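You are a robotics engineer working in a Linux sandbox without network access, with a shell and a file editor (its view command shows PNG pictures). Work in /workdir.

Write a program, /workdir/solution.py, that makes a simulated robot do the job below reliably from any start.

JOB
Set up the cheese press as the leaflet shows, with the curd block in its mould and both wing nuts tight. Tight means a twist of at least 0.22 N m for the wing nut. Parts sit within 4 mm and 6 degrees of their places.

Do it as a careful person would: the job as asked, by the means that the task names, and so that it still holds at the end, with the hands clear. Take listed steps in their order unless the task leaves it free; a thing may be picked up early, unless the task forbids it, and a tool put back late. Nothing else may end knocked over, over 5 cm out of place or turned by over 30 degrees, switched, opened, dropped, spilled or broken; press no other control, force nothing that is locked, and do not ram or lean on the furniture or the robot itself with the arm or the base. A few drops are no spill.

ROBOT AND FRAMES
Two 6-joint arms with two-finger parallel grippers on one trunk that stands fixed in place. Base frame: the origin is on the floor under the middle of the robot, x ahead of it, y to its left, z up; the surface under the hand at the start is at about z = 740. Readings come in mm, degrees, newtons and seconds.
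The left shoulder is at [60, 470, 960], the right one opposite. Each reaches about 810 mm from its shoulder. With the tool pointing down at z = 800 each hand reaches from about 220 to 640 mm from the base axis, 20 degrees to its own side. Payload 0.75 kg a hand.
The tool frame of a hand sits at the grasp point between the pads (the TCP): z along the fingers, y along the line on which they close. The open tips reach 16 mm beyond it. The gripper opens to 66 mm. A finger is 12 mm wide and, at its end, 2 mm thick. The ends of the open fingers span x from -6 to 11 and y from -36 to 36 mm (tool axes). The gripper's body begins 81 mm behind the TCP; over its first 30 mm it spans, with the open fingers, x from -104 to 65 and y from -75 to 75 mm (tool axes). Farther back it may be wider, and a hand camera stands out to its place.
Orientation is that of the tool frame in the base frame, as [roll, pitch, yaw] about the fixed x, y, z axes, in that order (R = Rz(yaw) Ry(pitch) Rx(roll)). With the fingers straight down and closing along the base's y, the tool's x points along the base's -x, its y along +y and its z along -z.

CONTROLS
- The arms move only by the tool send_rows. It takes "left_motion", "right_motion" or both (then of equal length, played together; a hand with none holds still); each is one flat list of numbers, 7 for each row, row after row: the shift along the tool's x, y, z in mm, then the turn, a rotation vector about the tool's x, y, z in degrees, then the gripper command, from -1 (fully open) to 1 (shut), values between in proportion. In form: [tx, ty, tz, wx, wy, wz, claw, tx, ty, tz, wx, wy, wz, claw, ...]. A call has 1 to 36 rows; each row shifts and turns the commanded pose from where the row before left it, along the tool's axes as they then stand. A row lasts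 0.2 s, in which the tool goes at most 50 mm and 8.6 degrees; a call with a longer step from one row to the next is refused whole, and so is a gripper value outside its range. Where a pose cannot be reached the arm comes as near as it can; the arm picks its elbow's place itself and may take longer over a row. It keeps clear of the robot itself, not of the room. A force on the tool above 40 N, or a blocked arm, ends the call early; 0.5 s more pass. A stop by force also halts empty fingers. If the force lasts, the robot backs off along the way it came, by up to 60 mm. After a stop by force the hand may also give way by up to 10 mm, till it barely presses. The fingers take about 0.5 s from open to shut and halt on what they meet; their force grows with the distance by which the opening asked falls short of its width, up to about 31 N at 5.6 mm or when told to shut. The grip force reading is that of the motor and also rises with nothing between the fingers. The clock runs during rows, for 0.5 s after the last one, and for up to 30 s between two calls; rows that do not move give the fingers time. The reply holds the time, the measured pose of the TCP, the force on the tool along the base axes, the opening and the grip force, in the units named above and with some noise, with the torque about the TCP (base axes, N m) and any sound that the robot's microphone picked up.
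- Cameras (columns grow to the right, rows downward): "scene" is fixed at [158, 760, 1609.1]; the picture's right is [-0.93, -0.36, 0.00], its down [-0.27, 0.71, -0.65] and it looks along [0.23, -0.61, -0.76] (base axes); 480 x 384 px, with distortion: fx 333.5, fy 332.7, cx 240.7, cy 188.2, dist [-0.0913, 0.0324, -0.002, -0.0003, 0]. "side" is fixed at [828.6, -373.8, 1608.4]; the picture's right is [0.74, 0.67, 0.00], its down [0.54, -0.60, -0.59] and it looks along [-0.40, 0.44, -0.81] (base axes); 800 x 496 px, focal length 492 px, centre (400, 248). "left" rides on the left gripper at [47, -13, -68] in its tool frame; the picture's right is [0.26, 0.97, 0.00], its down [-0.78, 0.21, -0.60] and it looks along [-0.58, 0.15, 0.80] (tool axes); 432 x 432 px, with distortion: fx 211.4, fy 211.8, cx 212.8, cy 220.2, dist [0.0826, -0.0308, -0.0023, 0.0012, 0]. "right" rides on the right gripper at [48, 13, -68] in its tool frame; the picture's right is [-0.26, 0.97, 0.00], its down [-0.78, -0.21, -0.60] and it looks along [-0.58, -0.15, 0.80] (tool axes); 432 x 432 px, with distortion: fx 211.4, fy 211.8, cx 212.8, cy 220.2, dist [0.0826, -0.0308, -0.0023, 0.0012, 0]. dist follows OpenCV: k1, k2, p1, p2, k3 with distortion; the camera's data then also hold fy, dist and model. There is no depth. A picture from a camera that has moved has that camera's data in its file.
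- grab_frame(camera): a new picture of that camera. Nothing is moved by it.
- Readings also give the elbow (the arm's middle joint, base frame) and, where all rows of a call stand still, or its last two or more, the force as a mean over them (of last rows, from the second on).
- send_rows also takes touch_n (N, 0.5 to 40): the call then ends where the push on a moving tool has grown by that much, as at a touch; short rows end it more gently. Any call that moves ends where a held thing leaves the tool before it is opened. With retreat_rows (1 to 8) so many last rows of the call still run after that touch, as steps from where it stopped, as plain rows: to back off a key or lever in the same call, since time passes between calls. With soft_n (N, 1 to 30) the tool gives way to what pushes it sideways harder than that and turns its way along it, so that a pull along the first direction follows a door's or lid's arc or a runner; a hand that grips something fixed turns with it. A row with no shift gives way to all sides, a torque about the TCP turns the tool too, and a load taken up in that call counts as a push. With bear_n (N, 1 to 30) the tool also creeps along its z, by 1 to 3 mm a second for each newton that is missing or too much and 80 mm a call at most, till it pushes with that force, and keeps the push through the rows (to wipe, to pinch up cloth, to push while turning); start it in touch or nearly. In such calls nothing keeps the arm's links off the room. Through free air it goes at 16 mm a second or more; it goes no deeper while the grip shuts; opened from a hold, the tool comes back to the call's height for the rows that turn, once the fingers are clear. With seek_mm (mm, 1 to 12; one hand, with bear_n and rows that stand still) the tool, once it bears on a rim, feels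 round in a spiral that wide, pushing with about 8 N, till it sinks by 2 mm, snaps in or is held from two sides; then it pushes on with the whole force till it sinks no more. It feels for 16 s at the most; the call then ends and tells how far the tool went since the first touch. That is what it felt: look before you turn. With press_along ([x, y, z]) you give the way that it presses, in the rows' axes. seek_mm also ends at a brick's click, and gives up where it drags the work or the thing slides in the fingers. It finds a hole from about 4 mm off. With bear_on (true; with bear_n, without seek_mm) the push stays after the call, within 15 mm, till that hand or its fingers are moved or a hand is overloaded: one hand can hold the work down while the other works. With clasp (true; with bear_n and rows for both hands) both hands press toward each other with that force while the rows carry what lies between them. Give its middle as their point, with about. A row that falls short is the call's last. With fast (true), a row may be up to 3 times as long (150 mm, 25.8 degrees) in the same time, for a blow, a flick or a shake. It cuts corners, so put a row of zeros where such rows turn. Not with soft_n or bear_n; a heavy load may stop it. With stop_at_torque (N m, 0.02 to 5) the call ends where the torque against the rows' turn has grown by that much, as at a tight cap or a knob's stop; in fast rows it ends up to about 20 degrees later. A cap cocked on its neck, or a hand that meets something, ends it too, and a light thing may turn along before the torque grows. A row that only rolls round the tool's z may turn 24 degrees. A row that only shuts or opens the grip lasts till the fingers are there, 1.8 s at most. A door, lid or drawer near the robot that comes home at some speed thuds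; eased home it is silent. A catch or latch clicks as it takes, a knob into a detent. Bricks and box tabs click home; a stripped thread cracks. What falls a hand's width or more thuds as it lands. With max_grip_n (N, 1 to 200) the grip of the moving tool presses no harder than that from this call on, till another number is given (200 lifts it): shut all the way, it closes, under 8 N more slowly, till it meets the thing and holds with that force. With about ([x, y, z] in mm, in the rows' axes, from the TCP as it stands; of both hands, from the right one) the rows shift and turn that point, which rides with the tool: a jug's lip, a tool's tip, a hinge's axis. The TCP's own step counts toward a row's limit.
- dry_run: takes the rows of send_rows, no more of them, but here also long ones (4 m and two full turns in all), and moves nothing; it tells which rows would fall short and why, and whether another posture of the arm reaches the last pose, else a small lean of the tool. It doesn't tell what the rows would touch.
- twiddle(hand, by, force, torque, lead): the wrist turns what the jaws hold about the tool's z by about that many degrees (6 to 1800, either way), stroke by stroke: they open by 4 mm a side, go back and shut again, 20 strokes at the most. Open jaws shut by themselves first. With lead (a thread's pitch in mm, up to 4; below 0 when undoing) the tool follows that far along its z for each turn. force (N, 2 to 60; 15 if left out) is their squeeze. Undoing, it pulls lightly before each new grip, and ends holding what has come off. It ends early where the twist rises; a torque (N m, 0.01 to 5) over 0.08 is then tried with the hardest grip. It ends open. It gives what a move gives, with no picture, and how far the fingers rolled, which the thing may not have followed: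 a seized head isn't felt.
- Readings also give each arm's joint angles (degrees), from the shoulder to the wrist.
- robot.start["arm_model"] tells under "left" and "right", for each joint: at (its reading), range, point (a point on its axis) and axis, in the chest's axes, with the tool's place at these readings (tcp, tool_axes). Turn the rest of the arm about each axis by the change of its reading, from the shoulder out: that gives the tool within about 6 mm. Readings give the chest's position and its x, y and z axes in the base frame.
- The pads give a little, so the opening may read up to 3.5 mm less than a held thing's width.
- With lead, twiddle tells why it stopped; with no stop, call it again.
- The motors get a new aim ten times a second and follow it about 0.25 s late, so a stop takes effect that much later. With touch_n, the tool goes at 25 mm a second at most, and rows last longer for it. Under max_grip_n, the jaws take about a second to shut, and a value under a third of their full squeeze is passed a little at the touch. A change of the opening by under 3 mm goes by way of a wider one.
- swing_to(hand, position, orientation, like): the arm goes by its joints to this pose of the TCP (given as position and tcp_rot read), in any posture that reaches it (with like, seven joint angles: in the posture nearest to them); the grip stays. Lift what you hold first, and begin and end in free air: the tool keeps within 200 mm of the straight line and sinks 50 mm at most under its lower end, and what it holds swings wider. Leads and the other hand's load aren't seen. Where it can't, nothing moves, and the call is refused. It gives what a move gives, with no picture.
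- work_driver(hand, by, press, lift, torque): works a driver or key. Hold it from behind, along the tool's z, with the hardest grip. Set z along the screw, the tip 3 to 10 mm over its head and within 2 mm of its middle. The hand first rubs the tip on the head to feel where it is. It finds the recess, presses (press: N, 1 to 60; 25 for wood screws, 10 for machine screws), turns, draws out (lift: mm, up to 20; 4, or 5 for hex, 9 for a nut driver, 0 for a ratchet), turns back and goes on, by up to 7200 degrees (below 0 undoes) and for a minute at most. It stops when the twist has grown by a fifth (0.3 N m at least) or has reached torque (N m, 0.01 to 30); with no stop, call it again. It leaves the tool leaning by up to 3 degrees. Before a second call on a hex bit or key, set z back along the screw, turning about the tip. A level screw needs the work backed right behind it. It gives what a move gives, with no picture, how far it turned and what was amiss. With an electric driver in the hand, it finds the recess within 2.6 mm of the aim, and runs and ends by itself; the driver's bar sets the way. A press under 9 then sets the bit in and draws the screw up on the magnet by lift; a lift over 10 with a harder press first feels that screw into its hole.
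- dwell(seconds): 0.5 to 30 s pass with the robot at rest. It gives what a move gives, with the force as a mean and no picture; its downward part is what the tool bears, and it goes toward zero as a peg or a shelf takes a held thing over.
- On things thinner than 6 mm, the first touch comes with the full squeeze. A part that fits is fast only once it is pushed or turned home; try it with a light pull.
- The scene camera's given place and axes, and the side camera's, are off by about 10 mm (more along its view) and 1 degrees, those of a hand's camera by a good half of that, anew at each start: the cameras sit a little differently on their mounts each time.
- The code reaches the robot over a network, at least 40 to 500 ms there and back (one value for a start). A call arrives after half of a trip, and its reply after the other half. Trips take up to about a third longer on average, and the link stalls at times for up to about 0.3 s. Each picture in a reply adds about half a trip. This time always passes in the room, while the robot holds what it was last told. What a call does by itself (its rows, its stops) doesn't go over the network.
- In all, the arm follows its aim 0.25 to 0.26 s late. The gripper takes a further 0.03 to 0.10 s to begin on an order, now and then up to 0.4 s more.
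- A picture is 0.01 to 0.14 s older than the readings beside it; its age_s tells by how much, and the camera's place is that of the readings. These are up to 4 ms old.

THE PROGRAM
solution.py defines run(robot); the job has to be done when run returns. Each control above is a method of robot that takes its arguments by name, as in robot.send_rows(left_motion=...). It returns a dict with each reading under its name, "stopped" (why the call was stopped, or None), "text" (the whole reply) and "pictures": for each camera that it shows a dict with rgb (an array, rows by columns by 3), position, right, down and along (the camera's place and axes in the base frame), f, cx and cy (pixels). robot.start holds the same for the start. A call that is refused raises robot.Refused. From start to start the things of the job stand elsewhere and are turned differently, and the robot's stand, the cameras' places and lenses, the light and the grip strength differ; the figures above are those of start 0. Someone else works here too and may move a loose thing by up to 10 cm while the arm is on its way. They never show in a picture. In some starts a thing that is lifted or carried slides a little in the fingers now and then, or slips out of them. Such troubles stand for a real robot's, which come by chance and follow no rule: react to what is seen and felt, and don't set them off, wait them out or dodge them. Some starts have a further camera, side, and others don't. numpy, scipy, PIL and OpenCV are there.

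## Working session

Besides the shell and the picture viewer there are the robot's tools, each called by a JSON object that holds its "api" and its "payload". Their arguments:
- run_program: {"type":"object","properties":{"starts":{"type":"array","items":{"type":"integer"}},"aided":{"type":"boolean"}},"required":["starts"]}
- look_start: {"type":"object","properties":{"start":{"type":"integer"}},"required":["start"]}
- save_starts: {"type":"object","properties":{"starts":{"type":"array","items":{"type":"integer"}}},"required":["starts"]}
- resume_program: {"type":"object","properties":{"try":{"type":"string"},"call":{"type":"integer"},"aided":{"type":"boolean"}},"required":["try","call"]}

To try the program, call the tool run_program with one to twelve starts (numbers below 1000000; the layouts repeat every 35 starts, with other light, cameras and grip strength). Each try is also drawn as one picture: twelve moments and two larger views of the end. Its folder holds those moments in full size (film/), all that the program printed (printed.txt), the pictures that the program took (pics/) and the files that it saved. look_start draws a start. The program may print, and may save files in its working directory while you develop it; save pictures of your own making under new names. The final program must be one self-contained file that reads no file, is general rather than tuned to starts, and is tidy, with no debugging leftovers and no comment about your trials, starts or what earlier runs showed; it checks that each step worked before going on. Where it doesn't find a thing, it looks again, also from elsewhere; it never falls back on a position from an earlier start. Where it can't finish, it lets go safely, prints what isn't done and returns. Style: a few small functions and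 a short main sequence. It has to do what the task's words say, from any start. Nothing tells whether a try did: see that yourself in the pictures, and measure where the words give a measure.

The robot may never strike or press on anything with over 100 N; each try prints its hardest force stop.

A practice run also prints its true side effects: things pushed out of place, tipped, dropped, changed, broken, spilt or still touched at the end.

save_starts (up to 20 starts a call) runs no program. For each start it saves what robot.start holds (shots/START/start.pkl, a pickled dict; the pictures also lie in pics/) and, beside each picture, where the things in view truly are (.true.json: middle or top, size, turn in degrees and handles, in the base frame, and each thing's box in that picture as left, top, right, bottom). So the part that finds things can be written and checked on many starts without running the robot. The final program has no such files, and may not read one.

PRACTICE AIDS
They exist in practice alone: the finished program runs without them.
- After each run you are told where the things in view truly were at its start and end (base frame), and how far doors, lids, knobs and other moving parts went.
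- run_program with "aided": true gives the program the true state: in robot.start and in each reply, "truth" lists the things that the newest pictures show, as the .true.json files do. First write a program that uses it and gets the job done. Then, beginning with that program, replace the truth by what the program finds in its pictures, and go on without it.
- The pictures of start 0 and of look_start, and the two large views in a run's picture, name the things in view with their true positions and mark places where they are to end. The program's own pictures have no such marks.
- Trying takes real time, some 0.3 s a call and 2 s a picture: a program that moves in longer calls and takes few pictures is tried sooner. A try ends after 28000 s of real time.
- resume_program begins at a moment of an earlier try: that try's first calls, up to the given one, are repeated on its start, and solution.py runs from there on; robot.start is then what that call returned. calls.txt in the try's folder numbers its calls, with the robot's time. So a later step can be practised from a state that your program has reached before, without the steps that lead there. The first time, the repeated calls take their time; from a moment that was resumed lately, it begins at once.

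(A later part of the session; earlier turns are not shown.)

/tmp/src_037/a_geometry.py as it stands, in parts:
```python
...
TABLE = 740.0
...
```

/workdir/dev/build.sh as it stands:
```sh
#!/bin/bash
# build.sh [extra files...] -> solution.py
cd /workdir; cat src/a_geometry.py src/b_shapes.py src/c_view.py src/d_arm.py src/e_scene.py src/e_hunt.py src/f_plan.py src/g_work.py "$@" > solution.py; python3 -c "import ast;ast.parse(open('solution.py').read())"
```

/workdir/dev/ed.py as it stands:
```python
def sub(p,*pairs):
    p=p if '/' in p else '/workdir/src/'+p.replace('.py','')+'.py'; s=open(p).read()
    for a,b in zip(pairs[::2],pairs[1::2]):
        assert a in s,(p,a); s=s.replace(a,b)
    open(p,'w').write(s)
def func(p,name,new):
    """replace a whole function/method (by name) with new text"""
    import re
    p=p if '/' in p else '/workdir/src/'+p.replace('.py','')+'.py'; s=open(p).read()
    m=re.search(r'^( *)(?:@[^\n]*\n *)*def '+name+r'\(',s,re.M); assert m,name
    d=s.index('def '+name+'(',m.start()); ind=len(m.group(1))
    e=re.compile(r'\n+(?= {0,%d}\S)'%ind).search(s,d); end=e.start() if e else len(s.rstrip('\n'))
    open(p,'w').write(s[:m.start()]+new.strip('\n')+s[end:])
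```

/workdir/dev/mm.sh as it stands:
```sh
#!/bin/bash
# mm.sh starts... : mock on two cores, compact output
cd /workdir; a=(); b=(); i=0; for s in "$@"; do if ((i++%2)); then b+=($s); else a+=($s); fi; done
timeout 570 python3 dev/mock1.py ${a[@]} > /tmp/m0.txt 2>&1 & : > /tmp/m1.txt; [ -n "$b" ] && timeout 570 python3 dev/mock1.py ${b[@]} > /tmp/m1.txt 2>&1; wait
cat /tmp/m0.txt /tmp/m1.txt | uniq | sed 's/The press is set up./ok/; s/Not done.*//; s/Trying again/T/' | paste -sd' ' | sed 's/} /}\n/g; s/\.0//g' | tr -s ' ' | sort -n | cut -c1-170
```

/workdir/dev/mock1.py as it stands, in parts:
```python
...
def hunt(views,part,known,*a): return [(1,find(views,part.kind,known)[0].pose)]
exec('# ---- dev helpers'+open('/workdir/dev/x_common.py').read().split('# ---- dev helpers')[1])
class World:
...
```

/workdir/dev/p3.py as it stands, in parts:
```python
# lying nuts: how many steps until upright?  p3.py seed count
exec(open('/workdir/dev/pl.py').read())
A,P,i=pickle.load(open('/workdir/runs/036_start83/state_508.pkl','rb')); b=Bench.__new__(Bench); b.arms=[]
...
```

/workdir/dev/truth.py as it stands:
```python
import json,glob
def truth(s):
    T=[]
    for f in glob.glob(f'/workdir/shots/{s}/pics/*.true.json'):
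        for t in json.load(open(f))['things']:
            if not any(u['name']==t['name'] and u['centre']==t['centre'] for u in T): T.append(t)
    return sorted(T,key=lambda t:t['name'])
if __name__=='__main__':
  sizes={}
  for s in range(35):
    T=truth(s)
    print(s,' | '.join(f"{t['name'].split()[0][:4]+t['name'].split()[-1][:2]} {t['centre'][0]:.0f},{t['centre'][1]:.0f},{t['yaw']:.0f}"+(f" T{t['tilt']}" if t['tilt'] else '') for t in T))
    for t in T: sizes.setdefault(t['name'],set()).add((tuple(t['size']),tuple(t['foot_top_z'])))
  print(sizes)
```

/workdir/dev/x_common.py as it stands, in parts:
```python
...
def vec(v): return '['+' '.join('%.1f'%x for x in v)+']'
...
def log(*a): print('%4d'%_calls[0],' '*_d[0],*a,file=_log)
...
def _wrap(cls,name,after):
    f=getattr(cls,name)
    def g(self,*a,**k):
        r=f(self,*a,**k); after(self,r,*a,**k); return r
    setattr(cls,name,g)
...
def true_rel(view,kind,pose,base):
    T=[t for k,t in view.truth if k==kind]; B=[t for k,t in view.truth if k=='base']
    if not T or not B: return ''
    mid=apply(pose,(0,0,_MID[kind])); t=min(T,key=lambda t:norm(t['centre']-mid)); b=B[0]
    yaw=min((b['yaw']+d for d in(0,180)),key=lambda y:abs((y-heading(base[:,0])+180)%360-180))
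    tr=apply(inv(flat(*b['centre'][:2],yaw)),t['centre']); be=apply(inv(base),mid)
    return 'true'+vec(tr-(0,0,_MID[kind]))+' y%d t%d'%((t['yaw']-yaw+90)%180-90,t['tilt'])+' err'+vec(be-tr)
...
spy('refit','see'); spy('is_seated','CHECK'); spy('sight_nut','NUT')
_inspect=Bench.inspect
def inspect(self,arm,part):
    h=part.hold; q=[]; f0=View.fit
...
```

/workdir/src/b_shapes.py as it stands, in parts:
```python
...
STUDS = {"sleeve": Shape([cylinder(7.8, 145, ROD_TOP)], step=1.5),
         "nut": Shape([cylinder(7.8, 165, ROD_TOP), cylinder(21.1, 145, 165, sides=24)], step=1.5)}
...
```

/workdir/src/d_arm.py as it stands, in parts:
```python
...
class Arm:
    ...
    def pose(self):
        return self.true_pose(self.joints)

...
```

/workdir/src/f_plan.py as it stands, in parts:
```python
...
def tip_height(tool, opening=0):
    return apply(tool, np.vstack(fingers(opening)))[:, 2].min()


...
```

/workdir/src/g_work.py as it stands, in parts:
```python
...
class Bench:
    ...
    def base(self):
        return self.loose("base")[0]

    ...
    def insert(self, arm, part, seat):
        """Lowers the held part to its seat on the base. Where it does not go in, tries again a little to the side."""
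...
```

```bash
cd /workdir; python3 - <<'E'
import sys; sys.path.insert(0,'/workdir/dev')
from ed import *
sub('/workdir/dev/x_common.py',"_inspect=Bench.inspect\n","""_wrap(Bench,'sight_base',lambda self,r,view,part,seat: part.kind in STUDS and log('rod',r,true_rel(view,part.kind,part.pose,self.base.pose)))
_wrap(Arm,'hover',lambda self,r,pose: log('hovering',vec(self.pose[:3,3]-pose[:3,3])))
_let=Bench.let_go
def _letgo(self,arm,part):
    if part.kind=='curd': log('release',vec((inv(self.base.pose)@arm.pose@inv(part.hold))[:3,3]),'tips %.1f'%(tip_height(arm.pose)-TABLE))
    _let(self,arm,part)
Bench.let_go=_letgo
_inspect=Bench.inspect
""")
E
dev/build.sh; time dev/mm.sh 0 7 13 19; dev/build.sh dev/x_common.py dev/x_lie.py
```

```text
0 Gave up: V.fit() got an unexpected keyword argument 'spans'. calls 281 sim 350 cpu 15 picks 8 tows 2 pulls 0 {}
7 Gave up: V.fit() got an unexpected keyword argument 'spans'. calls 374 sim 453 cpu 22 picks 11 tows 2 pulls 1 {'curd hits grid': 37}
13 Gave up: V.fit() got an unexpected keyword argument 'spans'. calls 260 sim 308 cpu 12 picks 7 tows 2 pulls 0 {}
19 Gave up: V.fit() got an unexpected keyword argument 'spans'. calls 451 sim 560 cpu 21 picks 12 tows 2 pulls 3 {'hand hits base': 422}
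real	0m43.637s
user	0m53.869s
sys	0m16.053s
```

```bash
cd /workdir; grep -n "def fit" -A4 dev/mock1.py; sed -i 's/def fit(s,shape,pose,spread,others=()/def fit(s,shape,pose,spread,others=(),spans=None/' dev/mock1.py; grep -n "def fit" dev/mock1.py
```

```text
10:    def fit(s,shape,start,spread,*a): return Sighting(min((W.held[0].pose@y for y in symmetries(W.held[0].kind)),key=lambda x:norm(x-start)),1,1,None)
11-def look(a): v=V(); v.arm,v.joints=a,a.joints; return v
12-Arm.look=look; View=V
13-def sight(view,kind,pose,spread,others,prior=None):
14-    t=min((p for p in W.parts if p.kind==kind),key=lambda p:norm(p.pose[:3,3]-pose[:3,3]))
10:    def fit(s,shape,start,spread,*a): return Sighting(min((W.held[0].pose@y for y in symmetries(W.held[0].kind)),key=lambda x:norm(x-start)),1,1,None)
```

```bash
cd /workdir; sed -i 's/    def fit(s,shape,start,spread,\*a): return Sighting(/    def fit(s,shape,start,spread,*a,**k): return Sighting(start,0,1,None) if k else Sighting(/' dev/mock1.py; dev/build.sh; dev/mm.sh 0 7 13 19; dev/build.sh dev/x_common.py dev/x_lie.py
```

```text
0 ok calls 559 sim 777 cpu 25 picks 11 tows 2 pulls 0 {}
7 ok calls 650 sim 861 cpu 34 picks 14 tows 2 pulls 1 {'curd hits grid': 37}
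13 ok calls 588 sim 787 cpu 23 picks 13 tows 2 pulls 0 {'hand hits nut': 423}
19 ok calls 746 sim 1001 cpu 24 picks 16 tows 2 pulls 3 {'hand hits base': 422, 'hand hits nut': 577}
```

{"api": "run_program", "payload": {"starts": [26,29,31,32,33,34], "aided": true}}

```text
start 26: the program ran to its end; ended at 1848 s after 1058 calls; force stops 1, the hardest at 43 N; side effects: none; picture: runs/039_start26/film.png
truly, at the start (base frame, mm): press base middle [519.0, 45.0, 827.0], turned -78.0 degrees; drain grid middle [607.0, 298.0, 746.0], turned 101.0 degrees; cheese mould middle [481.0, 293.0, 765.0], turned 92.0 degrees; curd block middle [514.0, 522.0, 767.0], turned -69.0 degrees; press block middle [379.0, -344.0, 760.0], turned -154.0 degrees; cross bar middle [656.0, -272.0, 749.0], turned 114.0 degrees; spacer sleeve middle [434.0, -199.0, 750.0], turned -135.0 degrees; spacer sleeve middle [494.0, -174.0, 750.0], turned 164.0 degrees; wing nut middle [335.0, 92.0, 752.0], turned -19.0 degrees; wing nut middle [687.0, 108.0, 752.0], turned 110.0 degrees; curd board middle [468.0, 445.0, 746.0], turned -106.0 degrees
truly, at the end (base frame, mm): press base middle [346.0, -41.0, 827.0], turned -54.0 degrees; drain grid middle [347.0, -40.0, 781.0], turned 126.0 degrees; cheese mould middle [347.0, -42.0, 812.0], turned 125.0 degrees; curd block middle [348.0, -42.0, 807.0], turned 125.0 degrees; press block middle [348.0, -41.0, 847.0], turned -55.0 degrees; cross bar middle [346.0, -41.0, 876.0], turned -54.0 degrees; spacer sleeve middle [295.0, 31.0, 895.0], turned -132.0 degrees; spacer sleeve middle [397.0, -112.0, 895.0], turned -157.0 degrees; wing nut middle [295.0, 30.0, 917.0], turned -166.0 degrees; wing nut middle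 [398.0, -113.0, 917.0], turned 46.0 degrees; curd board middle [468.0, 445.0, 746.0], turned -106.0 degrees
Trying again: the nut was not caught.
Trying again: the nut was not caught.
Trying again: the nut was not caught.
Trying again: the nut was not caught.
Trying again: the nut was not caught.
Trying again: the nut was not caught.
The press is set up.

start 29: the program ran to its end; ended at 1552 s after 1017 calls; force stops 0; side effects: none; picture: runs/039_start29/film.png
truly, at the start (base frame, mm): press base middle [529.0, -9.0, 827.0], turned 96.0 degrees; drain grid middle [586.0, 198.0, 746.0], turned -87.0 degrees; cheese mould middle [364.0, 216.0, 765.0], turned 122.0 degrees; curd block middle [605.0, 194.0, 772.0], turned 92.0 degrees; press block middle [345.0, -45.0, 760.0], turned 143.0 degrees; cross bar middle [648.0, -312.0, 749.0], turned -91.0 degrees; spacer sleeve middle [467.0, -328.0, 750.0], turned -159.0 degrees; spacer sleeve middle [544.0, -286.0, 750.0], turned -69.0 degrees; wing nut middle [506.0, -236.0, 752.0], turned -17.0 degrees; wing nut middle [686.0, -107.0, 752.0], turned 112.0 degrees; curd board middle [520.0, 370.0, 746.0], turned -90.0 degrees
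truly, at the end (base frame, mm): press base middle [338.0, -49.0, 827.0], turned 134.0 degrees; drain grid middle [339.0, -48.0, 781.0], turned -46.0 degrees; cheese mould middle [339.0, -48.0, 812.0], turned 134.0 degrees; curd block middle [340.0, -47.0, 807.0], turned -46.0 degrees; press block middle [339.0, -46.0, 847.0], turned 134.0 degrees; cross bar middle [339.0, -49.0, 876.0], turned 134.0 degrees; spacer sleeve middle [277.0, 13.0, 895.0], turned 101.0 degrees; spacer sleeve middle [399.0, -112.0, 895.0], turned -154.0 degrees; wing nut middle [400.0, -112.0, 917.0], turned 36.0 degrees; wing nut middle [277.0, 14.0, 917.0], turned -72.0 degrees; curd board middle [520.0, 370.0, 746.0], turned -90.0 degrees
Trying again: the fingers do not get round the grid.
Trying again: the fingers do not get round the grid.
Trying again: the nut does not go in.
The press is set up.

start 31: the program ran to its end; ended at 1572 s after 1020 calls; force stops 0; side effects: none; picture: runs/039_start31/film.png
truly, at the start (base frame, mm): press base middle [405.0, 62.0, 827.0], turned 178.0 degrees; drain grid middle [529.0, 250.0, 746.0], turned -101.0 degrees; cheese mould middle [295.0, 238.0, 765.0], turned -118.0 degrees; curd block middle [526.0, 236.0, 772.0], turned -59.0 degrees; press block middle [515.0, -185.0, 760.0], turned -154.0 degrees; cross bar middle [696.0, -267.0, 749.0], turned -61.0 degrees; spacer sleeve middle [386.0, -165.0, 750.0], turned 66.0 degrees; spacer sleeve middle [488.0, -451.0, 750.0], turned 162.0 degrees; wing nut middle [402.0, -260.0, 752.0], turned -147.0 degrees; wing nut middle [321.0, -115.0, 752.0], turned -86.0 degrees; curd board middle [470.0, 370.0, 746.0], turned -90.0 degrees
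truly, at the end (base frame, mm): press base middle [332.0, -47.0, 827.0], turned 132.0 degrees; drain grid middle [332.0, -46.0, 781.0], turned -48.0 degrees; cheese mould middle [333.0, -48.0, 812.0], turned 132.0 degrees; curd block middle [333.0, -47.0, 807.0], turned 132.0 degrees; press block middle [335.0, -48.0, 847.0], turned -48.0 degrees; cross bar middle [332.0, -48.0, 876.0], turned -48.0 degrees; spacer sleeve middle [391.0, -112.0, 896.0], turned -112.0 degrees; spacer sleeve middle [272.0, 18.0, 894.0], turned -176.0 degrees; wing nut middle [391.0, -112.0, 917.0], turned 34.0 degrees; wing nut middle [273.0, 18.0, 916.0], turned -137.0 degrees; curd board middle [470.0, 370.0, 746.0], turned -90.0 degrees
Trying again: the base does not show where it was.
Trying again: the sleeve does not show where it was.
Trying again: the fingers do not get round the nut.
Trying again: the nut was not caught.
Trying again: the nut was not caught.
The press is set up.

start 32: the program ran to its end; ended at 1713 s after 959 calls; force stops 0; side effects: none; picture: runs/039_start32/film.png
truly, at the start (base frame, mm): press base middle [388.0, -29.0, 827.0], turned 145.0 degrees; drain grid middle [577.0, 202.0, 746.0], turned 7.0 degrees; cheese mould middle [438.0, 176.0, 765.0], turned -32.0 degrees; curd block middle [502.0, 339.0, 765.0], turned 92.0 degrees; press block middle [299.0, -360.0, 760.0], turned -39.0 degrees; cross bar middle [744.0, -323.0, 749.0], turned 167.0 degrees; spacer sleeve middle [528.0, -312.0, 750.0], turned -105.0 degrees; spacer sleeve middle [595.0, -294.0, 750.0], turned -144.0 degrees; wing nut middle [546.0, -392.0, 752.0], turned -170.0 degrees; wing nut middle [485.0, -205.0, 752.0], turned -75.0 degrees
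truly, at the end (base frame, mm): press base middle [333.0, -53.0, 827.0], turned 130.0 degrees; drain grid middle [333.0, -52.0, 781.0], turned -50.0 degrees; cheese mould middle [334.0, -52.0, 812.0], turned -50.0 degrees; curd block middle [335.0, -50.0, 807.0], turned -50.0 degrees; press block middle [335.0, -52.0, 847.0], turned 130.0 degrees; cross bar middle [333.0, -53.0, 876.0], turned 130.0 degrees; spacer sleeve middle [277.0, 14.0, 895.0], turned -93.0 degrees; spacer sleeve middle [389.0, -120.0, 895.0], turned -125.0 degrees; wing nut middle [276.0, 14.0, 917.0], turned 103.0 degrees; wing nut middle [390.0, -120.0, 917.0], turned -143.0 degrees
Trying again: the curd does not show where it was.
Trying again: the arm was held up.
The press is set up.

start 33: the program ran to its end; ended at 1917 s after 1014 calls; force stops 0; side effects: none; picture: runs/039_start33/film.png
truly, at the start (base frame, mm): press base middle [426.0, 59.0, 827.0], turned 167.0 degrees; drain grid middle [632.0, 158.0, 746.0], turned -89.0 degrees; cheese mould middle [413.0, 269.0, 765.0], turned -66.0 degrees; curd block middle [662.0, 367.0, 767.0], turned 93.0 degrees; press block middle [343.0, -433.0, 760.0], turned 1.0 degrees; cross bar middle [422.0, -134.0, 749.0], turned -2.0 degrees; spacer sleeve middle [596.0, -287.0, 750.0], turned 83.0 degrees; spacer sleeve middle [239.0, -182.0, 750.0], turned -154.0 degrees; wing nut middle [499.0, -243.0, 752.0], turned -77.0 degrees; wing nut middle [434.0, -240.0, 752.0], turned -44.0 degrees
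truly, at the end (base frame, mm): press base middle [345.0, -50.0, 827.0], turned 128.0 degrees; drain grid middle [344.0, -50.0, 781.0], turned -52.0 degrees; cheese mould middle [345.0, -48.0, 812.0], turned 128.0 degrees; curd block middle [344.0, -49.0, 807.0], turned 127.0 degrees; press block middle [345.0, -49.0, 847.0], turned 128.0 degrees; cross bar middle [344.0, -51.0, 876.0], turned 128.0 degrees; spacer sleeve middle [399.0, -119.0, 895.0], turned -56.0 degrees; spacer sleeve middle [290.0, 19.0, 895.0], turned 93.0 degrees; wing nut middle [399.0, -119.0, 917.0], turned 60.0 degrees; wing nut middle [290.0, 19.0, 917.0], turned -94.0 degrees; curd board middle [559.0, 379.0, 746.0], turned -117.0 degrees
Trying again: the grid does not show where it was.
Trying again: the curd has shifted in the fingers.
Trying again: the part has left the fingers.
Trying again: the nut was not caught.
Trying again: the part has left the fingers.
The press is set up.

start 34: the program ran to its end; ended at 1496 s after 937 calls; force stops 0; side effects: none; picture: runs/039_start34/film.png
truly, at the start (base frame, mm): press base middle [506.0, -21.0, 827.0], turned -89.0 degrees; drain grid middle [573.0, 196.0, 746.0], turned 171.0 degrees; cheese mould middle [296.0, 151.0, 765.0], turned -49.0 degrees; curd block middle [367.0, 382.0, 767.0], turned 65.0 degrees; press block middle [415.0, -504.0, 760.0], turned -118.0 degrees; cross bar middle [458.0, -217.0, 749.0], turned 161.0 degrees; spacer sleeve middle [292.0, -22.0, 750.0], turned -104.0 degrees; spacer sleeve middle [343.0, -28.0, 750.0], turned 106.0 degrees; wing nut middle [412.0, -386.0, 752.0], turned 74.0 degrees; wing nut middle [276.0, -374.0, 752.0], turned 0.0 degrees; leaflet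 middle [735.0, -88.0, 873.0], turned -80.0 degrees
truly, at the end (base frame, mm): press base middle [328.0, -53.0, 827.0], turned -50.0 degrees; drain grid middle [329.0, -53.0, 781.0], turned 130.0 degrees; cheese mould middle [328.0, -52.0, 812.0], turned -50.0 degrees; curd block middle [327.0, -50.0, 807.0], turned 130.0 degrees; press block middle [328.0, -51.0, 847.0], turned 130.0 degrees; cross bar middle [328.0, -53.0, 876.0], turned -50.0 degrees; spacer sleeve middle [271.0, 15.0, 895.0], turned 115.0 degrees; spacer sleeve middle [384.0, -120.0, 895.0], turned -102.0 degrees; wing nut middle [272.0, 15.0, 917.0], turned -64.0 degrees; wing nut middle [384.0, -120.0, 917.0], turned -140.0 degrees; curd board middle [473.0, 400.0, 746.0], turned -80.0 degrees
Trying again: the curd has shifted in the fingers.
Trying again: the curd has shifted in the fingers.
Trying again: the nut was not caught.
Trying again: the part has left the fingers.
The press is set up.
```

```bash
cd /workdir; for r in runs/039_start*; do echo "== $r"; grep -E "release|hovering|CHECK (curd|block|mould)|STOP|!!|SOUND|thread FAILED|cpu" $r/trace.txt | cut -c1-170; done
```

```text
== runs/039_start26
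 201   CHECK mould [0.1 1.0 -0.2 0.1 -0.0 -0.1] q0.53 sh0.49 true[-0.6 -0.8 47.0] y0 t0 err[0.6 -0.1 -0.2]
 233    hovering [-0.6 0.3 -2.4]
 233   release [0.5 0.4 76.5] tips 104.3
 236   CHECK curd [-0.5 -0.3 -0.9 -0.1 0.3 -0.4] q0.66 sh0.79 true[0.0 0.0 47.0] y0 t0 err[0.4 0.2 -0.9]
 265   CHECK block [-0.0 -1.9 1.1 -0.1 0.1 -0.6] q0.75 sh0.94 true[0.2 -1.4 87.0] y0 t0 err[-0.2 -0.5 1.1]
 525    !! Mishap the nut was not caught 
 554    !! Mishap the nut was not caught 
 574    !! Mishap the nut was not caught 
 682    start_thread FAILED
 772    !! Mishap the nut was not caught 
 804    !! Mishap the nut was not caught 
 827    STOP left stopped in row 3 (left hand): the force on the tool passed its limit at 43 N (the readings are from after the stop); the commanded pose is now the mea
 829    !! Mishap the nut was not caught 
 864    start_thread FAILED
 933   STOP left stopped in row 7 (left hand): the torque grew by the amount asked; the commanded pose is now the measured one
 960    STOP left stopped in row 2 (left hand): the held thing left the tool; the commanded pose is now the measured one
 973    STOP right stopped in row 12 (right hand): the torque grew by the amount asked; the commanded pose is now the measured one
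1032    STOP left stopped in row 2 (left hand): the held thing left the tool; the commanded pose is now the measured one
1058  cpu 208
== runs/039_start29
  49    release [504.5 -70.2 1.0] tips 28.9
 209    !! Mishap the fingers do not get round the grid 
 229    !! Mishap the fingers do not get round the grid 
 335   CHECK mould [-0.5 1.4 -0.1 0.1 0.1 -0.1] q0.53 sh0.73 true[0.7 -0.7 47.0] y0 t0 err[-0.3 -0.6 -0.1]
 363    hovering [-0.1 -0.6 0.3]
 363   release [-0.6 0.6 81.1] tips 105.6
 366   CHECK curd [-1.9 -2.0 2.5 -0.2 0.8 0.0] q0.64 sh1.00 true[-0.7 0.7 47.0] y0 t0 err[2.4 1.2 2.5]
 401   CHECK block [0.8 -2.8 0.8 -0.7 0.0 0.0] q0.74 sh0.89 true[0.8 -2.1 87.0] y0 t0 err[0.1 -0.5 0.8]
 586    start_thread FAILED
 598    start_thread FAILED
 612    start_thread FAILED
 629    start_thread FAILED
 648    start_thread FAILED
 666    start_thread FAILED
 667    !! Mishap the nut does not go in 
 705    start_thread FAILED
 820    start_thread FAILED
 895   STOP right stopped in row 13 (right hand): the torque grew by the amount asked; the commanded pose is now the measured one
 936    STOP right stopped in row 13 (right hand): the torque grew by the amount asked; the commanded pose is now the measured one
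1017  cpu 139
== runs/039_start31
  45    release [91.6 442.7 -1.6] tips 27.5
 179    !! Mishap the base does not show where it was 
 333   CHECK mould [-0.6 0.5 -0.3 0.3 -0.7 -0.1] q0.63 sh0.84 true[-0.7 0.7 47.0] y-1 t0 err[-0.2 -0.3 -0.3]
 365    hovering [0.1 -0.1 2.1]
 365   release [0.6 -0.2 81.8] tips 109.6
 368   CHECK curd [0.3 -1.3 -2.1 -0.6 0.0 -0.3] q0.71 sh0.87 true[0.7 0.7 47.0] y-1 t0 err[-0.4 -1.9 -2.1]
 404   CHECK block [-2.6 -2.1 1.5 -0.3 0.2 -0.1] q0.77 sh0.82 true[2.7 3.0 87.0] y-1 t0 err[-0.2 -1.0 1.5]
 592    !! Mishap the sleeve does not show where it was 
 727    !! Mishap the fingers do not get round the nut 
 753    !! Mishap the nut was not caught 
 783    !! Mishap the nut was not caught 
 897   STOP right stopped in row 25 (right hand): the torque grew by the amount asked; the commanded pose is now the measured one
 923    STOP right stopped in row 2 (right hand): the held thing left the tool; the commanded pose is now the measured one
 938    STOP right stopped in row 12 (right hand): the torque grew by the amount asked; the commanded pose is now the measured one
 975    STOP right stopped in row 2 (right hand): the held thing left the tool; the commanded pose is now the measured one
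1014    STOP right stopped in row 2 (right hand): the held thing left the tool; the commanded pose is now the measured one
1020  cpu 188
== runs/039_start32
 213   CHECK mould [-0.6 -0.3 -0.0 0.1 0.5 0.0] q0.69 sh0.65 true[0.7 0.8 47.0] y0 t0 err[-0.2 -0.4 -0.1]
 217    !! Mishap the curd does not show where it was 
 261    hovering [-0.1 -1.0 1.8]
 261   release [-1.3 1.4 80.0] tips 110.2
 264   CHECK curd [-1.4 -1.4 -0.9 -0.1 -0.3 -0.4] q0.72 sh0.71 true[1.4 0.1 47.0] y0 t0 err[0.1 1.2 -0.9]
 362   CHECK block [1.0 -2.3 1.1 -0.3 -0.5 0.1] q0.75 sh0.89 true[0.9 -2.1 87.0] y0 t0 err[-0.1 -0.1 1.1]
 658    !! Mishap the arm was held up 
 827   STOP right stopped in row 14 (right hand): the torque grew by the amount asked; the commanded pose is now the measured one
 862    STOP right stopped in row 18 (right hand): the torque grew by the amount asked; the commanded pose is now the measured one
 911    STOP right stopped in row 2 (right hand): the held thing left the tool; the commanded pose is now the measured one
 932    STOP right stopped in row 2 (right hand): the held thing left the tool; the commanded pose is now the measured one
 953    STOP right stopped in row 2 (right hand): the held thing left the tool; the commanded pose is now the measured one
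 959  cpu 129
== runs/039_start33
 142    !! Mishap the grid does not show where it was 
 215   CHECK mould [-0.2 -0.1 -0.2 0.2 -0.3 -0.3] q0.61 sh0.60 true[0.0 0.0 47.0] y0 t0 err[0.3 0.2 -0.2]
 241    release [150.9 -299.4 7.1] tips 22.3
 288    !! Mishap the curd has shifted in the fingers 
 300    release [131.5 -177.5 -0.8] tips 26.0
 344    hovering [-0.3 -0.6 -0.4]
 344   release [-1.6 0.9 79.0] tips 106.9
 347   CHECK curd [-0.3 -0.9 -1.9 0.0 0.2 -1.0] q0.54 sh0.80 true[0.0 0.0 47.0] y-1 t0 err[0.3 0.9 -1.9]
 375   CHECK block [0.7 -1.2 0.6 -1.0 -0.9 0.3] q0.75 sh0.94 true[0.8 -0.6 87.0] y0 t0 err[-0.4 -0.2 0.6]
 705    STOP right stopped in row 3 (right hand): the held thing left the tool; the commanded pose is now the measured one
 705    !! Mishap the part has left the fingers 
 740    !! Mishap the nut was not caught 
 775    STOP right stopped in row 3 (right hand): the held thing left the tool; the commanded pose is now the measured one
 775    !! Mishap the part has left the fingers 
 889   STOP right stopped in row 14 (right hand): the torque grew by the amount asked; the commanded pose is now the measured one
 920    STOP right stopped in row 2 (right hand): the held thing left the tool; the commanded pose is now the measured one
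 932    STOP right stopped in row 11 (right hand): the torque grew by the amount asked; the commanded pose is now the measured one
 954    STOP right stopped in row 1 (right hand): the held thing left the tool; the commanded pose is now the measured one
1008    STOP right stopped in row 2 (right hand): the held thing left the tool; the commanded pose is now the measured one
1014  cpu 151
== runs/039_start34
 242   CHECK mould [-1.0 0.6 0.6 0.0 0.4 -0.2] q0.59 sh0.84 true[0.8 -0.6 47.0] y0 t0 err[0.1 0.1 0.6]
 267    !! Mishap the curd has shifted in the fingers 
 277    release [94.2 -171.0 -2.7] tips 27.2
 311    !! Mishap the curd has shifted in the fingers 
 320    release [96.0 -169.5 -0.3] tips 27.4
 358    hovering [0.0 0.4 0.4]
 358   release [1.2 -0.3 77.7] tips 109.6
 361   CHECK curd [-1.0 -0.3 -4.4 0.2 0.4 1.1] q0.42 sh0.89 true[2.8 0.2 47.0] y0 t0 err[-1.9 0.1 -4.4]
 428   CHECK block [2.1 -2.8 0.9 -0.4 0.2 -0.0] q0.81 sh0.92 true[2.4 -3.3 87.0] y0 t0 err[-0.3 0.6 0.9]
 681    !! Mishap the nut was not caught 
 710    STOP right stopped in row 3 (right hand): the held thing left the tool; the commanded pose is now the measured one
 710    !! Mishap the part has left the fingers 
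 811   STOP right stopped in row 11 (right hand): the torque grew by the amount asked; the commanded pose is now the measured one
 856    STOP right stopped in row 13 (right hand): the torque grew by the amount asked; the commanded pose is now the measured one
 893    STOP right stopped in row 2 (right hand): the held thing left the tool; the commanded pose is now the measured one
 931    STOP right stopped in row 2 (right hand): the held thing left the tool; the commanded pose is now the measured one
 937  cpu 129
```

```bash
cd /workdir; awk '$1>=560 && $1<=725' runs/039_start29/trace.txt | grep -E "held|rod|sunk|trimmed|FAILED|pick|start_thread$" | cut -c1-150; for r in runs/03[5679]_start*; do grep -h "CHECK block" $r/trace.txt | tail -1 | sed 's/.*true\[//; s/\].*//' | awk '{printf "(%s,%s)%.1f ", $1,$2,sqrt($1*$1+$2*$2)}'; done
```

```text
 568   pick nut(428,-341,740|24 t0) R0 c0.3 ->(397,-108,904|164 t0)
 574    sunk [-0.8 0.2 0.6] F [0.7 -0.4 0.7]
 578    held [-1.1 -0.1 3.0 -0.1 0.9 -0.0] w 17.1 q0.62 true[-89.8 -2.4 214.0] y31 t2 err[1.0 0.6 0.7]
 578    rod True true[-89.8 -2.4 214.0] y31 t2 err[0.3 0.7 0.6]
 580    held [-0.1 -0.0 -0.0 -0.1 0.4 -0.0] w 17.1 q0.67 true[-88.4 -1.0 188.0] y31 t2 err[-0.1 0.8 1.5]
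 580    rod True true[-88.4 -1.0 188.0] y31 t2 err[0.0 0.5 1.7]
 582    sunk [0.3 0.2 0.7] F [0.2 0.3 1.7]
 582    trimmed [0.3 0.2 0.7]
 582    start_thread
 586     sunk [1.0 0.1 1.0] F [0.6 -0.7 11.5]
 586    start_thread FAILED
 589    held [-0.7 0.1 2.8 -0.3 3.1 -1.6] w 17.1 q0.70 true[-88.4 -2.4 192.0] y29 t0 err[-0.7 2.4 1.6]
 589    rod True true[-88.4 -2.4 192.0] y29 t0 err[-0.3 -0.5 1.6]
 592    sunk [-0.3 -0.1 0.3] F [0.7 0.5 1.5]
 592    trimmed [-0.3 -0.1 0.3]
 592    start_thread
 598     sunk [0.7 -0.5 0.8] F [-1.9 -1.8 10.0]
 598    start_thread FAILED
 601    held [-0.5 -0.1 3.9 -0.1 2.2 -2.1] w 16.9 q0.71 true[-85.5 -3.8 194.0] y29 t1 err[-1.5 1.8 2.3]
 601    rod True true[-85.5 -3.8 194.0] y29 t1 err[-0.8 -0.8 2.4]
 604    sunk [-1.4 -0.5 0.0] F [0.5 0.4 1.4]
 609    trimmed [0.3 -0.3 -2.2]
 609    start_thread
 612     sunk [2.6 -0.8 -0.3] F [0.3 1.1 4.7]
 612    start_thread FAILED
 615    held [0.9 -0.8 2.5 0.7 0.1 -19.6] w 13.5 q0.45 true[-89.1 -1.8 199.0] y9 t7 err[2.9 1.1 -5.6]
 615    rod True true[-89.1 -1.8 199.0] y9 t7 err[6.5 2.3 -5.3]
 619    sunk [0.6 0.3 -0.9] F [1.4 1.7 2.3]
 621    trimmed [0.3 0.3 -1.1]
 621    start_thread
 629     sunk [-1.4 1.5 1.4] F [-3.5 -2.1 13.5]
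 629    start_thread FAILED
 632    held [-1.1 0.1 5.4 2.2 -5.6 0.3] w 13.5 q0.55 true[-94.0 -2.8 195.0] y30 t6 err[4.6 1.4 0.1]
 632    rod True true[-94.0 -2.8 195.0] y30 t6 err[3.6 1.1 -0.5]
 634    sunk [-0.7 -1.3 -0.9] F [-0.2 -0.8 0.1]
 639    trimmed [0.1 -0.1 -0.2]
 639    start_thread
 642     sunk [0.7 1.3 6.4] F [-2.3 -2.1 16.8]
 648    start_thread FAILED
 652    held [-0.6 -0.4 1.6 0.5 0.3 0.9] w 13.4 q0.80 true[-89.0 -3.3 192.0] y31 t1 err[3.1 0.5 0.7]
 652    rod True true[-89.0 -3.3 192.0] y31 t1 err[2.8 0.9 0.4]
 654    sunk [-0.7 -0.6 0.9] F [0.0 0.4 1.0]
 656    trimmed [-0.1 0.0 0.2]
 656    start_thread
 659     sunk [1.5 1.6 7.4] F [-2.6 -2.9 19.5]
 666    start_thread FAILED
 677    sunk [0.8 -0.4 3.2] F [-7.3 -5.2 20.5]
 687   pick nut(420,-219,740|35 t0) R0 c5.1 ->(401,-109,904|165 t1)
 693    sunk [-0.8 -0.3 -0.2] F [-0.7 -0.3 1.1]
 697    held [-1.7 -0.0 2.2 0.2 1.8 -0.6] w 16.8 q0.65 true[-88.4 0.7 216.0] y30 t1 err[-0.3 -1.1 0.9]
 697    rod True true[-88.4 0.7 216.0] y30 t1 err[2.1 -0.4 1.0]
 699    held [0.2 -0.0 -0.0 0.0 -0.5 0.0] w 16.8 q0.68 true[-90.5 -0.0 188.0] y30 t3 err[2.0 -0.3 1.3]
 699    rod True true[-90.5 -0.0 188.0] y30 t3 err[1.6 -0.3 1.7]
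 700    sunk [0.9 -0.3 0.1] F [0.6 1.3 1.3]
 701    trimmed [0.4 -0.0 -0.2]
 701    start_thread
 705     sunk [0.3 0.3 1.9] F [-1.0 -1.2 10.0]
 705    start_thread FAILED
 708    held [1.3 0.1 2.2 -0.2 3.3 -21.9] w 15.9 q0.75 true[-83.5 -0.1 180.0] y10 t2 err[3.2 5.0 1.7]
 708    rod True true[-83.5 -0.1 180.0] y10 t2 err[3.0 2.2 2.1]
 709    sunk [2.3 -1.4 -0.7] F [0.5 -0.4 -0.4]
 711    trimmed [0.1 0.2 -1.7]
 711    start_thread
 714     sunk [0.5 -0.6 6.4] F [-2.2 -3.1 13.2]
(-1.8,2.6)3.2 (1.0,-2.0)2.2 (2.3,-1.9)3.0 (-0.6,-0.8)1.0 (2.0,1.0)2.2 (0.6,0.8)1.0 (2.2,-0.6)2.3 (2.2,-0.4)2.2 (0.6,0.8)1.0 (0.1,-1.4)1.4 (-0.6,-0.8)1.0 (2.3,-8.9)9.2 (0.6,2.2)2.3 (1.0,-2.0)2.2 (2.5,1.9)3.1 (0.3,3.6)3.6 (0.2,-1.4)1.4 (0.8,-2.1)2.2 (2.7,3.0)4.0 (0.9,-2.1)2.3 (0.8,-0.6)1.0 (2.4,-3.3)4.1 
```

```bash
cd /workdir; for r in runs/039_start*; do echo "== $r"; grep -E -B6 "thread FAILED" $r/trace.txt | grep -c . ; awk '/ rod /{rod=$0} /trimmed/{t=$0} /start_thread$/{s=1; print rod; print t; next} s&&/sunk/{print; s=0} /thread FAILED/{print}' $r/trace.txt | sed 's/  */ /g' | paste -sd' ' | sed 's/ \([0-9]* rod\)/\n\1/g' | cut -c1-210; done
```

```text
== runs/039_start26
15

676 rod True true[-87.8 -0.2 189.0] y61 t2 err[0.3 0.8 -0.8]  677 trimmed [0.3 -0.2 0.3]  682 sunk [1.1 0.3 1.5] F [-0.7 -2.1 13.9]  682 start_thread FAILED 
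685 rod True true[-86.8 -3.7 192.0] y61 t1 err[-0.8 0.2 0.5]  692 trimmed [-0.2 -0.3 -1.6]  696 sunk [1.1 -0.2 3.3] F [-0.8 -2.2 13.5] 
857 rod True true[89.4 0.6 187.0] y-60 t2 err[-0.5 1.0 1.4]  859 trimmed [-0.4 0.2 0.5]  864 sunk [-0.7 -0.6 0.9] F [-1.2 0.8 14.0]  864 start_thread FAILED 
867 rod True true[86.6 0.1 191.0] y-58 t0 err[0.6 0.6 0.3]  871 trimmed [0.4 -0.3 -0.8]  875 sunk [-1.6 -1.6 3.0] F [-4.6 5.0 14.1]
== runs/039_start29
63

580 rod True true[-88.4 -1.0 188.0] y31 t2 err[0.0 0.5 1.7]  582 trimmed [0.3 0.2 0.7]  586 sunk [1.0 0.1 1.0] F [0.6 -0.7 11.5]  586 start_thread FAILED 
589 rod True true[-88.4 -2.4 192.0] y29 t0 err[-0.3 -0.5 1.6]  592 trimmed [-0.3 -0.1 0.3]  598 sunk [0.7 -0.5 0.8] F [-1.9 -1.8 10.0]  598 start_thread FAILED 
601 rod True true[-85.5 -3.8 194.0] y29 t1 err[-0.8 -0.8 2.4]  609 trimmed [0.3 -0.3 -2.2]  612 sunk [2.6 -0.8 -0.3] F [0.3 1.1 4.7]  612 start_thread FAILED 
615 rod True true[-89.1 -1.8 199.0] y9 t7 err[6.5 2.3 -5.3]  621 trimmed [0.3 0.3 -1.1]  629 sunk [-1.4 1.5 1.4] F [-3.5 -2.1 13.5]  629 start_thread FAILED 
632 rod True true[-94.0 -2.8 195.0] y30 t6 err[3.6 1.1 -0.5]  639 trimmed [0.1 -0.1 -0.2]  642 sunk [0.7 1.3 6.4] F [-2.3 -2.1 16.8]  648 start_thread FAILED 
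652 rod True true[-89.0 -3.3 192.0] y31 t1 err[2.8 0.9 0.4]  656 trimmed [-0.1 0.0 0.2]  659 sunk [1.5 1.6 7.4] F [-2.6 -2.9 19.5]  666 start_thread FAILED 
699 rod True true[-90.5 -0.0 188.0] y30 t3 err[1.6 -0.3 1.7]  701 trimmed [0.4 -0.0 -0.2]  705 sunk [0.3 0.3 1.9] F [-1.0 -1.2 10.0]  705 start_thread FAILED 
708 rod True true[-83.5 -0.1 180.0] y10 t2 err[3.0 2.2 2.1]  711 trimmed [0.1 0.2 -1.7]  714 sunk [0.5 -0.6 6.4] F [-2.2 -3.1 13.2] 
814 rod True true[88.4 1.0 192.0] y61 t2 err[0.5 -0.9 0.8]  816 trimmed [0.1 -0.2 -0.8]  820 sunk [0.9 1.3 1.4] F [0.2 0.5 11.9]  820 start_thread FAILED 
823 rod True true[89.1 -1.3 195.0] y60 t0 err[0.7 0.1 0.0]  828 trimmed [-0.1 0.4 -2.0]  832 sunk [-0.1 0.7 3.0] F [-0.2 -1.4 12.3]
== runs/039_start31
0

657 rod True true[89.1 1.8 189.0] y60 t3 err[-0.5 -0.5 0.0]  665 trimmed [-0.5 0.6 -2.3]  668 sunk [-0.1 0.6 4.9] F [-1.9 -1.3 16.8] 
813 rod True true[-87.0 8.1 174.0] y60 t3 err[-0.9 0.7 0.6]  820 trimmed [-0.2 0.1 -5.8]  822 sunk [-1.1 0.8 5.3] F [0.2 4.3 17.2]
== runs/039_start32
0

580 rod True true[-85.8 0.4 191.0] y30 t1 err[0.3 0.2 0.8]  584 trimmed [0.2 -0.2 -0.5]  587 sunk [0.3 0.1 6.3] F [-1.9 -1.6 17.2] 
750 rod True true[87.3 -1.7 190.0] y60 t2 err[-0.1 -0.5 1.9]  755 trimmed [0.2 0.2 -3.1]  757 sunk [1.4 0.9 7.6] F [-0.8 -1.3 15.2]
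== runs/039_start33
0

617 rod True true[-89.0 1.3 194.0] y60 t3 err[-0.1 0.1 0.0]  628 trimmed [-0.4 1.2 -0.8]  631 sunk [0.1 0.5 5.5] F [-3.0 -2.3 14.9] 
810 rod True true[88.7 3.1 190.0] y61 t3 err[0.4 -1.6 1.2]  822 trimmed [-0.4 0.7 -1.0]  825 sunk [0.4 1.4 6.2] F [0.7 2.1 14.5]
== runs/039_start34
0

606 rod True true[-89.5 0.7 191.0] y60 t2 err[0.2 0.7 0.4]  616 trimmed [1.7 -0.6 -0.5]  619 sunk [1.3 1.3 5.1] F [-0.7 -0.3 15.6] 
742 rod True true[85.3 0.4 189.0] y60 t1 err[0.0 -1.7 0.6]  746 trimmed [-0.4 0.2 -0.5]  749 sunk [-0.4 1.0 5.9] F [-1.0 -2.1 18.0]
```

```bash
cd /workdir; awk '$1>=783 && $1<=826' runs/039_start31/trace.txt | cut -c1-170; echo; awk '$1>=640 && $1<=662' runs/039_start32/trace.txt | cut -c1-170; echo;  awk '$1>=195 && $1<=262' runs/039_start29/trace.txt | cut -c1-170
```

```text
 783    !! Mishap the nut was not caught 
 783   relocate nut(238,-203,749|-105 t90)
 789    hunt [785, 787, 789] 0.62(224,-198,740|-11 t0) 0.29(225,-198,739|169 t1) 0.01(236,-205,749|-110 t90)
 795    hunt [785, 787, 789, 791, 793, 795] 0.75(225,-197,740|-11 t0) 0.42(225,-197,739|-11 t1) 0.15(222,-202,768|-14 t63)
 795    at nut(225,-197,740|-11 t0) [224.8 -196.9 751.7] {((392.0, -112.0, 918.0), 108.0, 0), ((226.0, -199.0, 752.0), -10.0, 0)}
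 797   see base [-2.1 -2.5 -0.9 -0.3 0.7 -1.2] q0.58 sh0.28 
 797   pick nut(225,-197,740|-11 t0) R0 c3.5 ->(278,25,907|-169 t1)
 799    see nut [1.5 -3.4 0.1 -0.5 0.0 0.1] q0.35 sh1.00 
 806    sunk [2.3 0.2 0.7] F [-0.6 -1.5 1.4]
 809   insert
 811    held [-1.3 -0.3 3.8 0.6 2.5 -0.7] w 16.8 q0.80 true[-88.8 12.2 208.0] y60 t1 err[-1.3 -1.2 1.2]
 811    see base [-0.1 -0.1 0.1 0.0 0.0 -0.0] q0.61 sh0.27 true[-88.8 12.2 208.0] y60 t1 err[-1.2 -1.0 1.1]
 811    rod True true[-88.8 12.2 208.0] y60 t1 err[-1.4 -0.5 1.0]
 813    held [-0.1 0.0 0.0 -0.0 -0.0 0.1] w 16.8 q0.84 true[-87.0 8.1 174.0] y60 t3 err[-0.2 -0.2 0.9]
 813    see base [0.1 0.1 0.1 -0.0 0.1 0.0] q0.59 sh0.18 true[-87.0 8.1 174.0] y60 t3 err[-0.5 -0.3 0.6]
 813    rod True true[-87.0 8.1 174.0] y60 t3 err[-0.9 0.7 0.6]
 813    sunk [6.8 5.6 -5.8] F [3.2 4.9 7.5]
 820    trimmed [-0.2 0.1 -5.8]
 820    start_thread
 822     sunk [-1.1 0.8 5.3] F [0.2 4.3 17.2]
 824       start j6 165.3 [274.7 22.0 928.1] F[1.5 5.3 14.0] M-0.01 lag 1.0 w15.9
 825       move j6 165.3 [274.8 22.2 928.1] F[-1.5 -3.5 3.6] M0.00 lag 0.2 w15.9
 826       move j6 165.3 [274.8 22.2 928.1] F[-0.7 -3.5 1.3] M0.02 lag 0.2 w15.9

 641   roll 2029 j6 164.6 [390.4 -115.5 917.4] F[-0.9 -0.5 0.3] M0.03 lag 0.6 w25.9
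 642  persist run_down 1
 642   pick nut(541,-413,753|-132 t60) R90 c23.3 ->(510,-460,740|-179 t0)
 645    see nut [1.5 -0.9 0.8 -0.0 -0.5 -0.1] q0.64 sh1.00 
 649    sunk [-0.9 -2.5 -0.0] F [3.9 -2.6 10.2]
 658    !! Mishap the arm was held up 
 659   put_down

 195   relocate base(342,-43,740|132 t0)
 198    see base [3.5 4.9 -1.3 -0.4 0.2 1.4] q0.51 sh0.85 
 198    at base(336,-44,739|134 t0) [335.2 -44.0 826.2] {((335.0, -44.0, 827.0), 133.0, 0), ((350.0, -39.0, 827.0), 126.0, 0)}
 198  persist install grid
 201   see base [0.2 -2.4 0.3 0.6 -0.3 -0.1] q0.52 sh0.51 
 201   pick grid(588,200,740|94 t0) L20 c1.9 ->(336,-44,774|-46 t0)
 203    see grid [3.1 10.1 -1.6 -1.2 -0.1 -0.2] q0.85 sh0.91 
 209    sunk [8.1 2.0 11.8] F [-7.5 3.6 11.7]
 209    !! Mishap the fingers do not get round the grid 
 209   relocate grid(598,198,738|-87 t1)
 215    hunt [211, 213, 215] 0.85(658,177,740|104 t0) 0.36(658,178,737|104 t6) 0.34(658,178,737|104 t6)
 221    hunt [211, 213, 215, 217, 219, 221] 0.57(657,175,740|103 t0) 0.47(657,178,737|103 t1) 0.44(657,178,737|103 t1)
 221    at grid(657,175,740|103 t0) [657.5 175.2 746.0] {((655.0, 178.0, 746.0), -77.0, 0)}
 221   pick grid(657,175,740|103 t0) L30 c11.5 ->(390,530,740|55 t0)
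 223    see grid [3.6 -1.2 -0.4 -1.1 0.0 0.5] q0.93 sh0.90 
 229    sunk [6.0 1.6 8.8] F [-6.2 3.7 10.2]
 229    !! Mishap the fingers do not get round the grid 
 229   relocate grid(658,179,740|104 t1)
 235    hunt [231, 233, 235] 0.85(660,171,740|103 t0) 0.85(660,171,740|103 t0) 0.85(660,171,740|103 t0)
 241    hunt [231, 233, 235, 237, 239, 241] 0.67(659,171,740|103 t0) 0.49(659,173,738|104 t1) 0.40(659,173,750|104 t1)
 241    at grid(659,171,740|103 t0) [659.4 170.7 746.0] {((657.0, 172.0, 746.0), -76.0, 0)}
 241   pick grid(659,171,740|103 t0) L40 c13.5 ->(510,200,740|-76 t0)
 243    see grid [-1.1 0.3 -1.6 -0.2 -0.4 0.0] q0.82 sh1.00 
 255    sunk [1.8 0.7 1.4] F [-7.5 3.8 8.5]
 260   put_down
 262    sunk [3.3 -4.2 31.3] F [-1.5 0.5 1.1]
```

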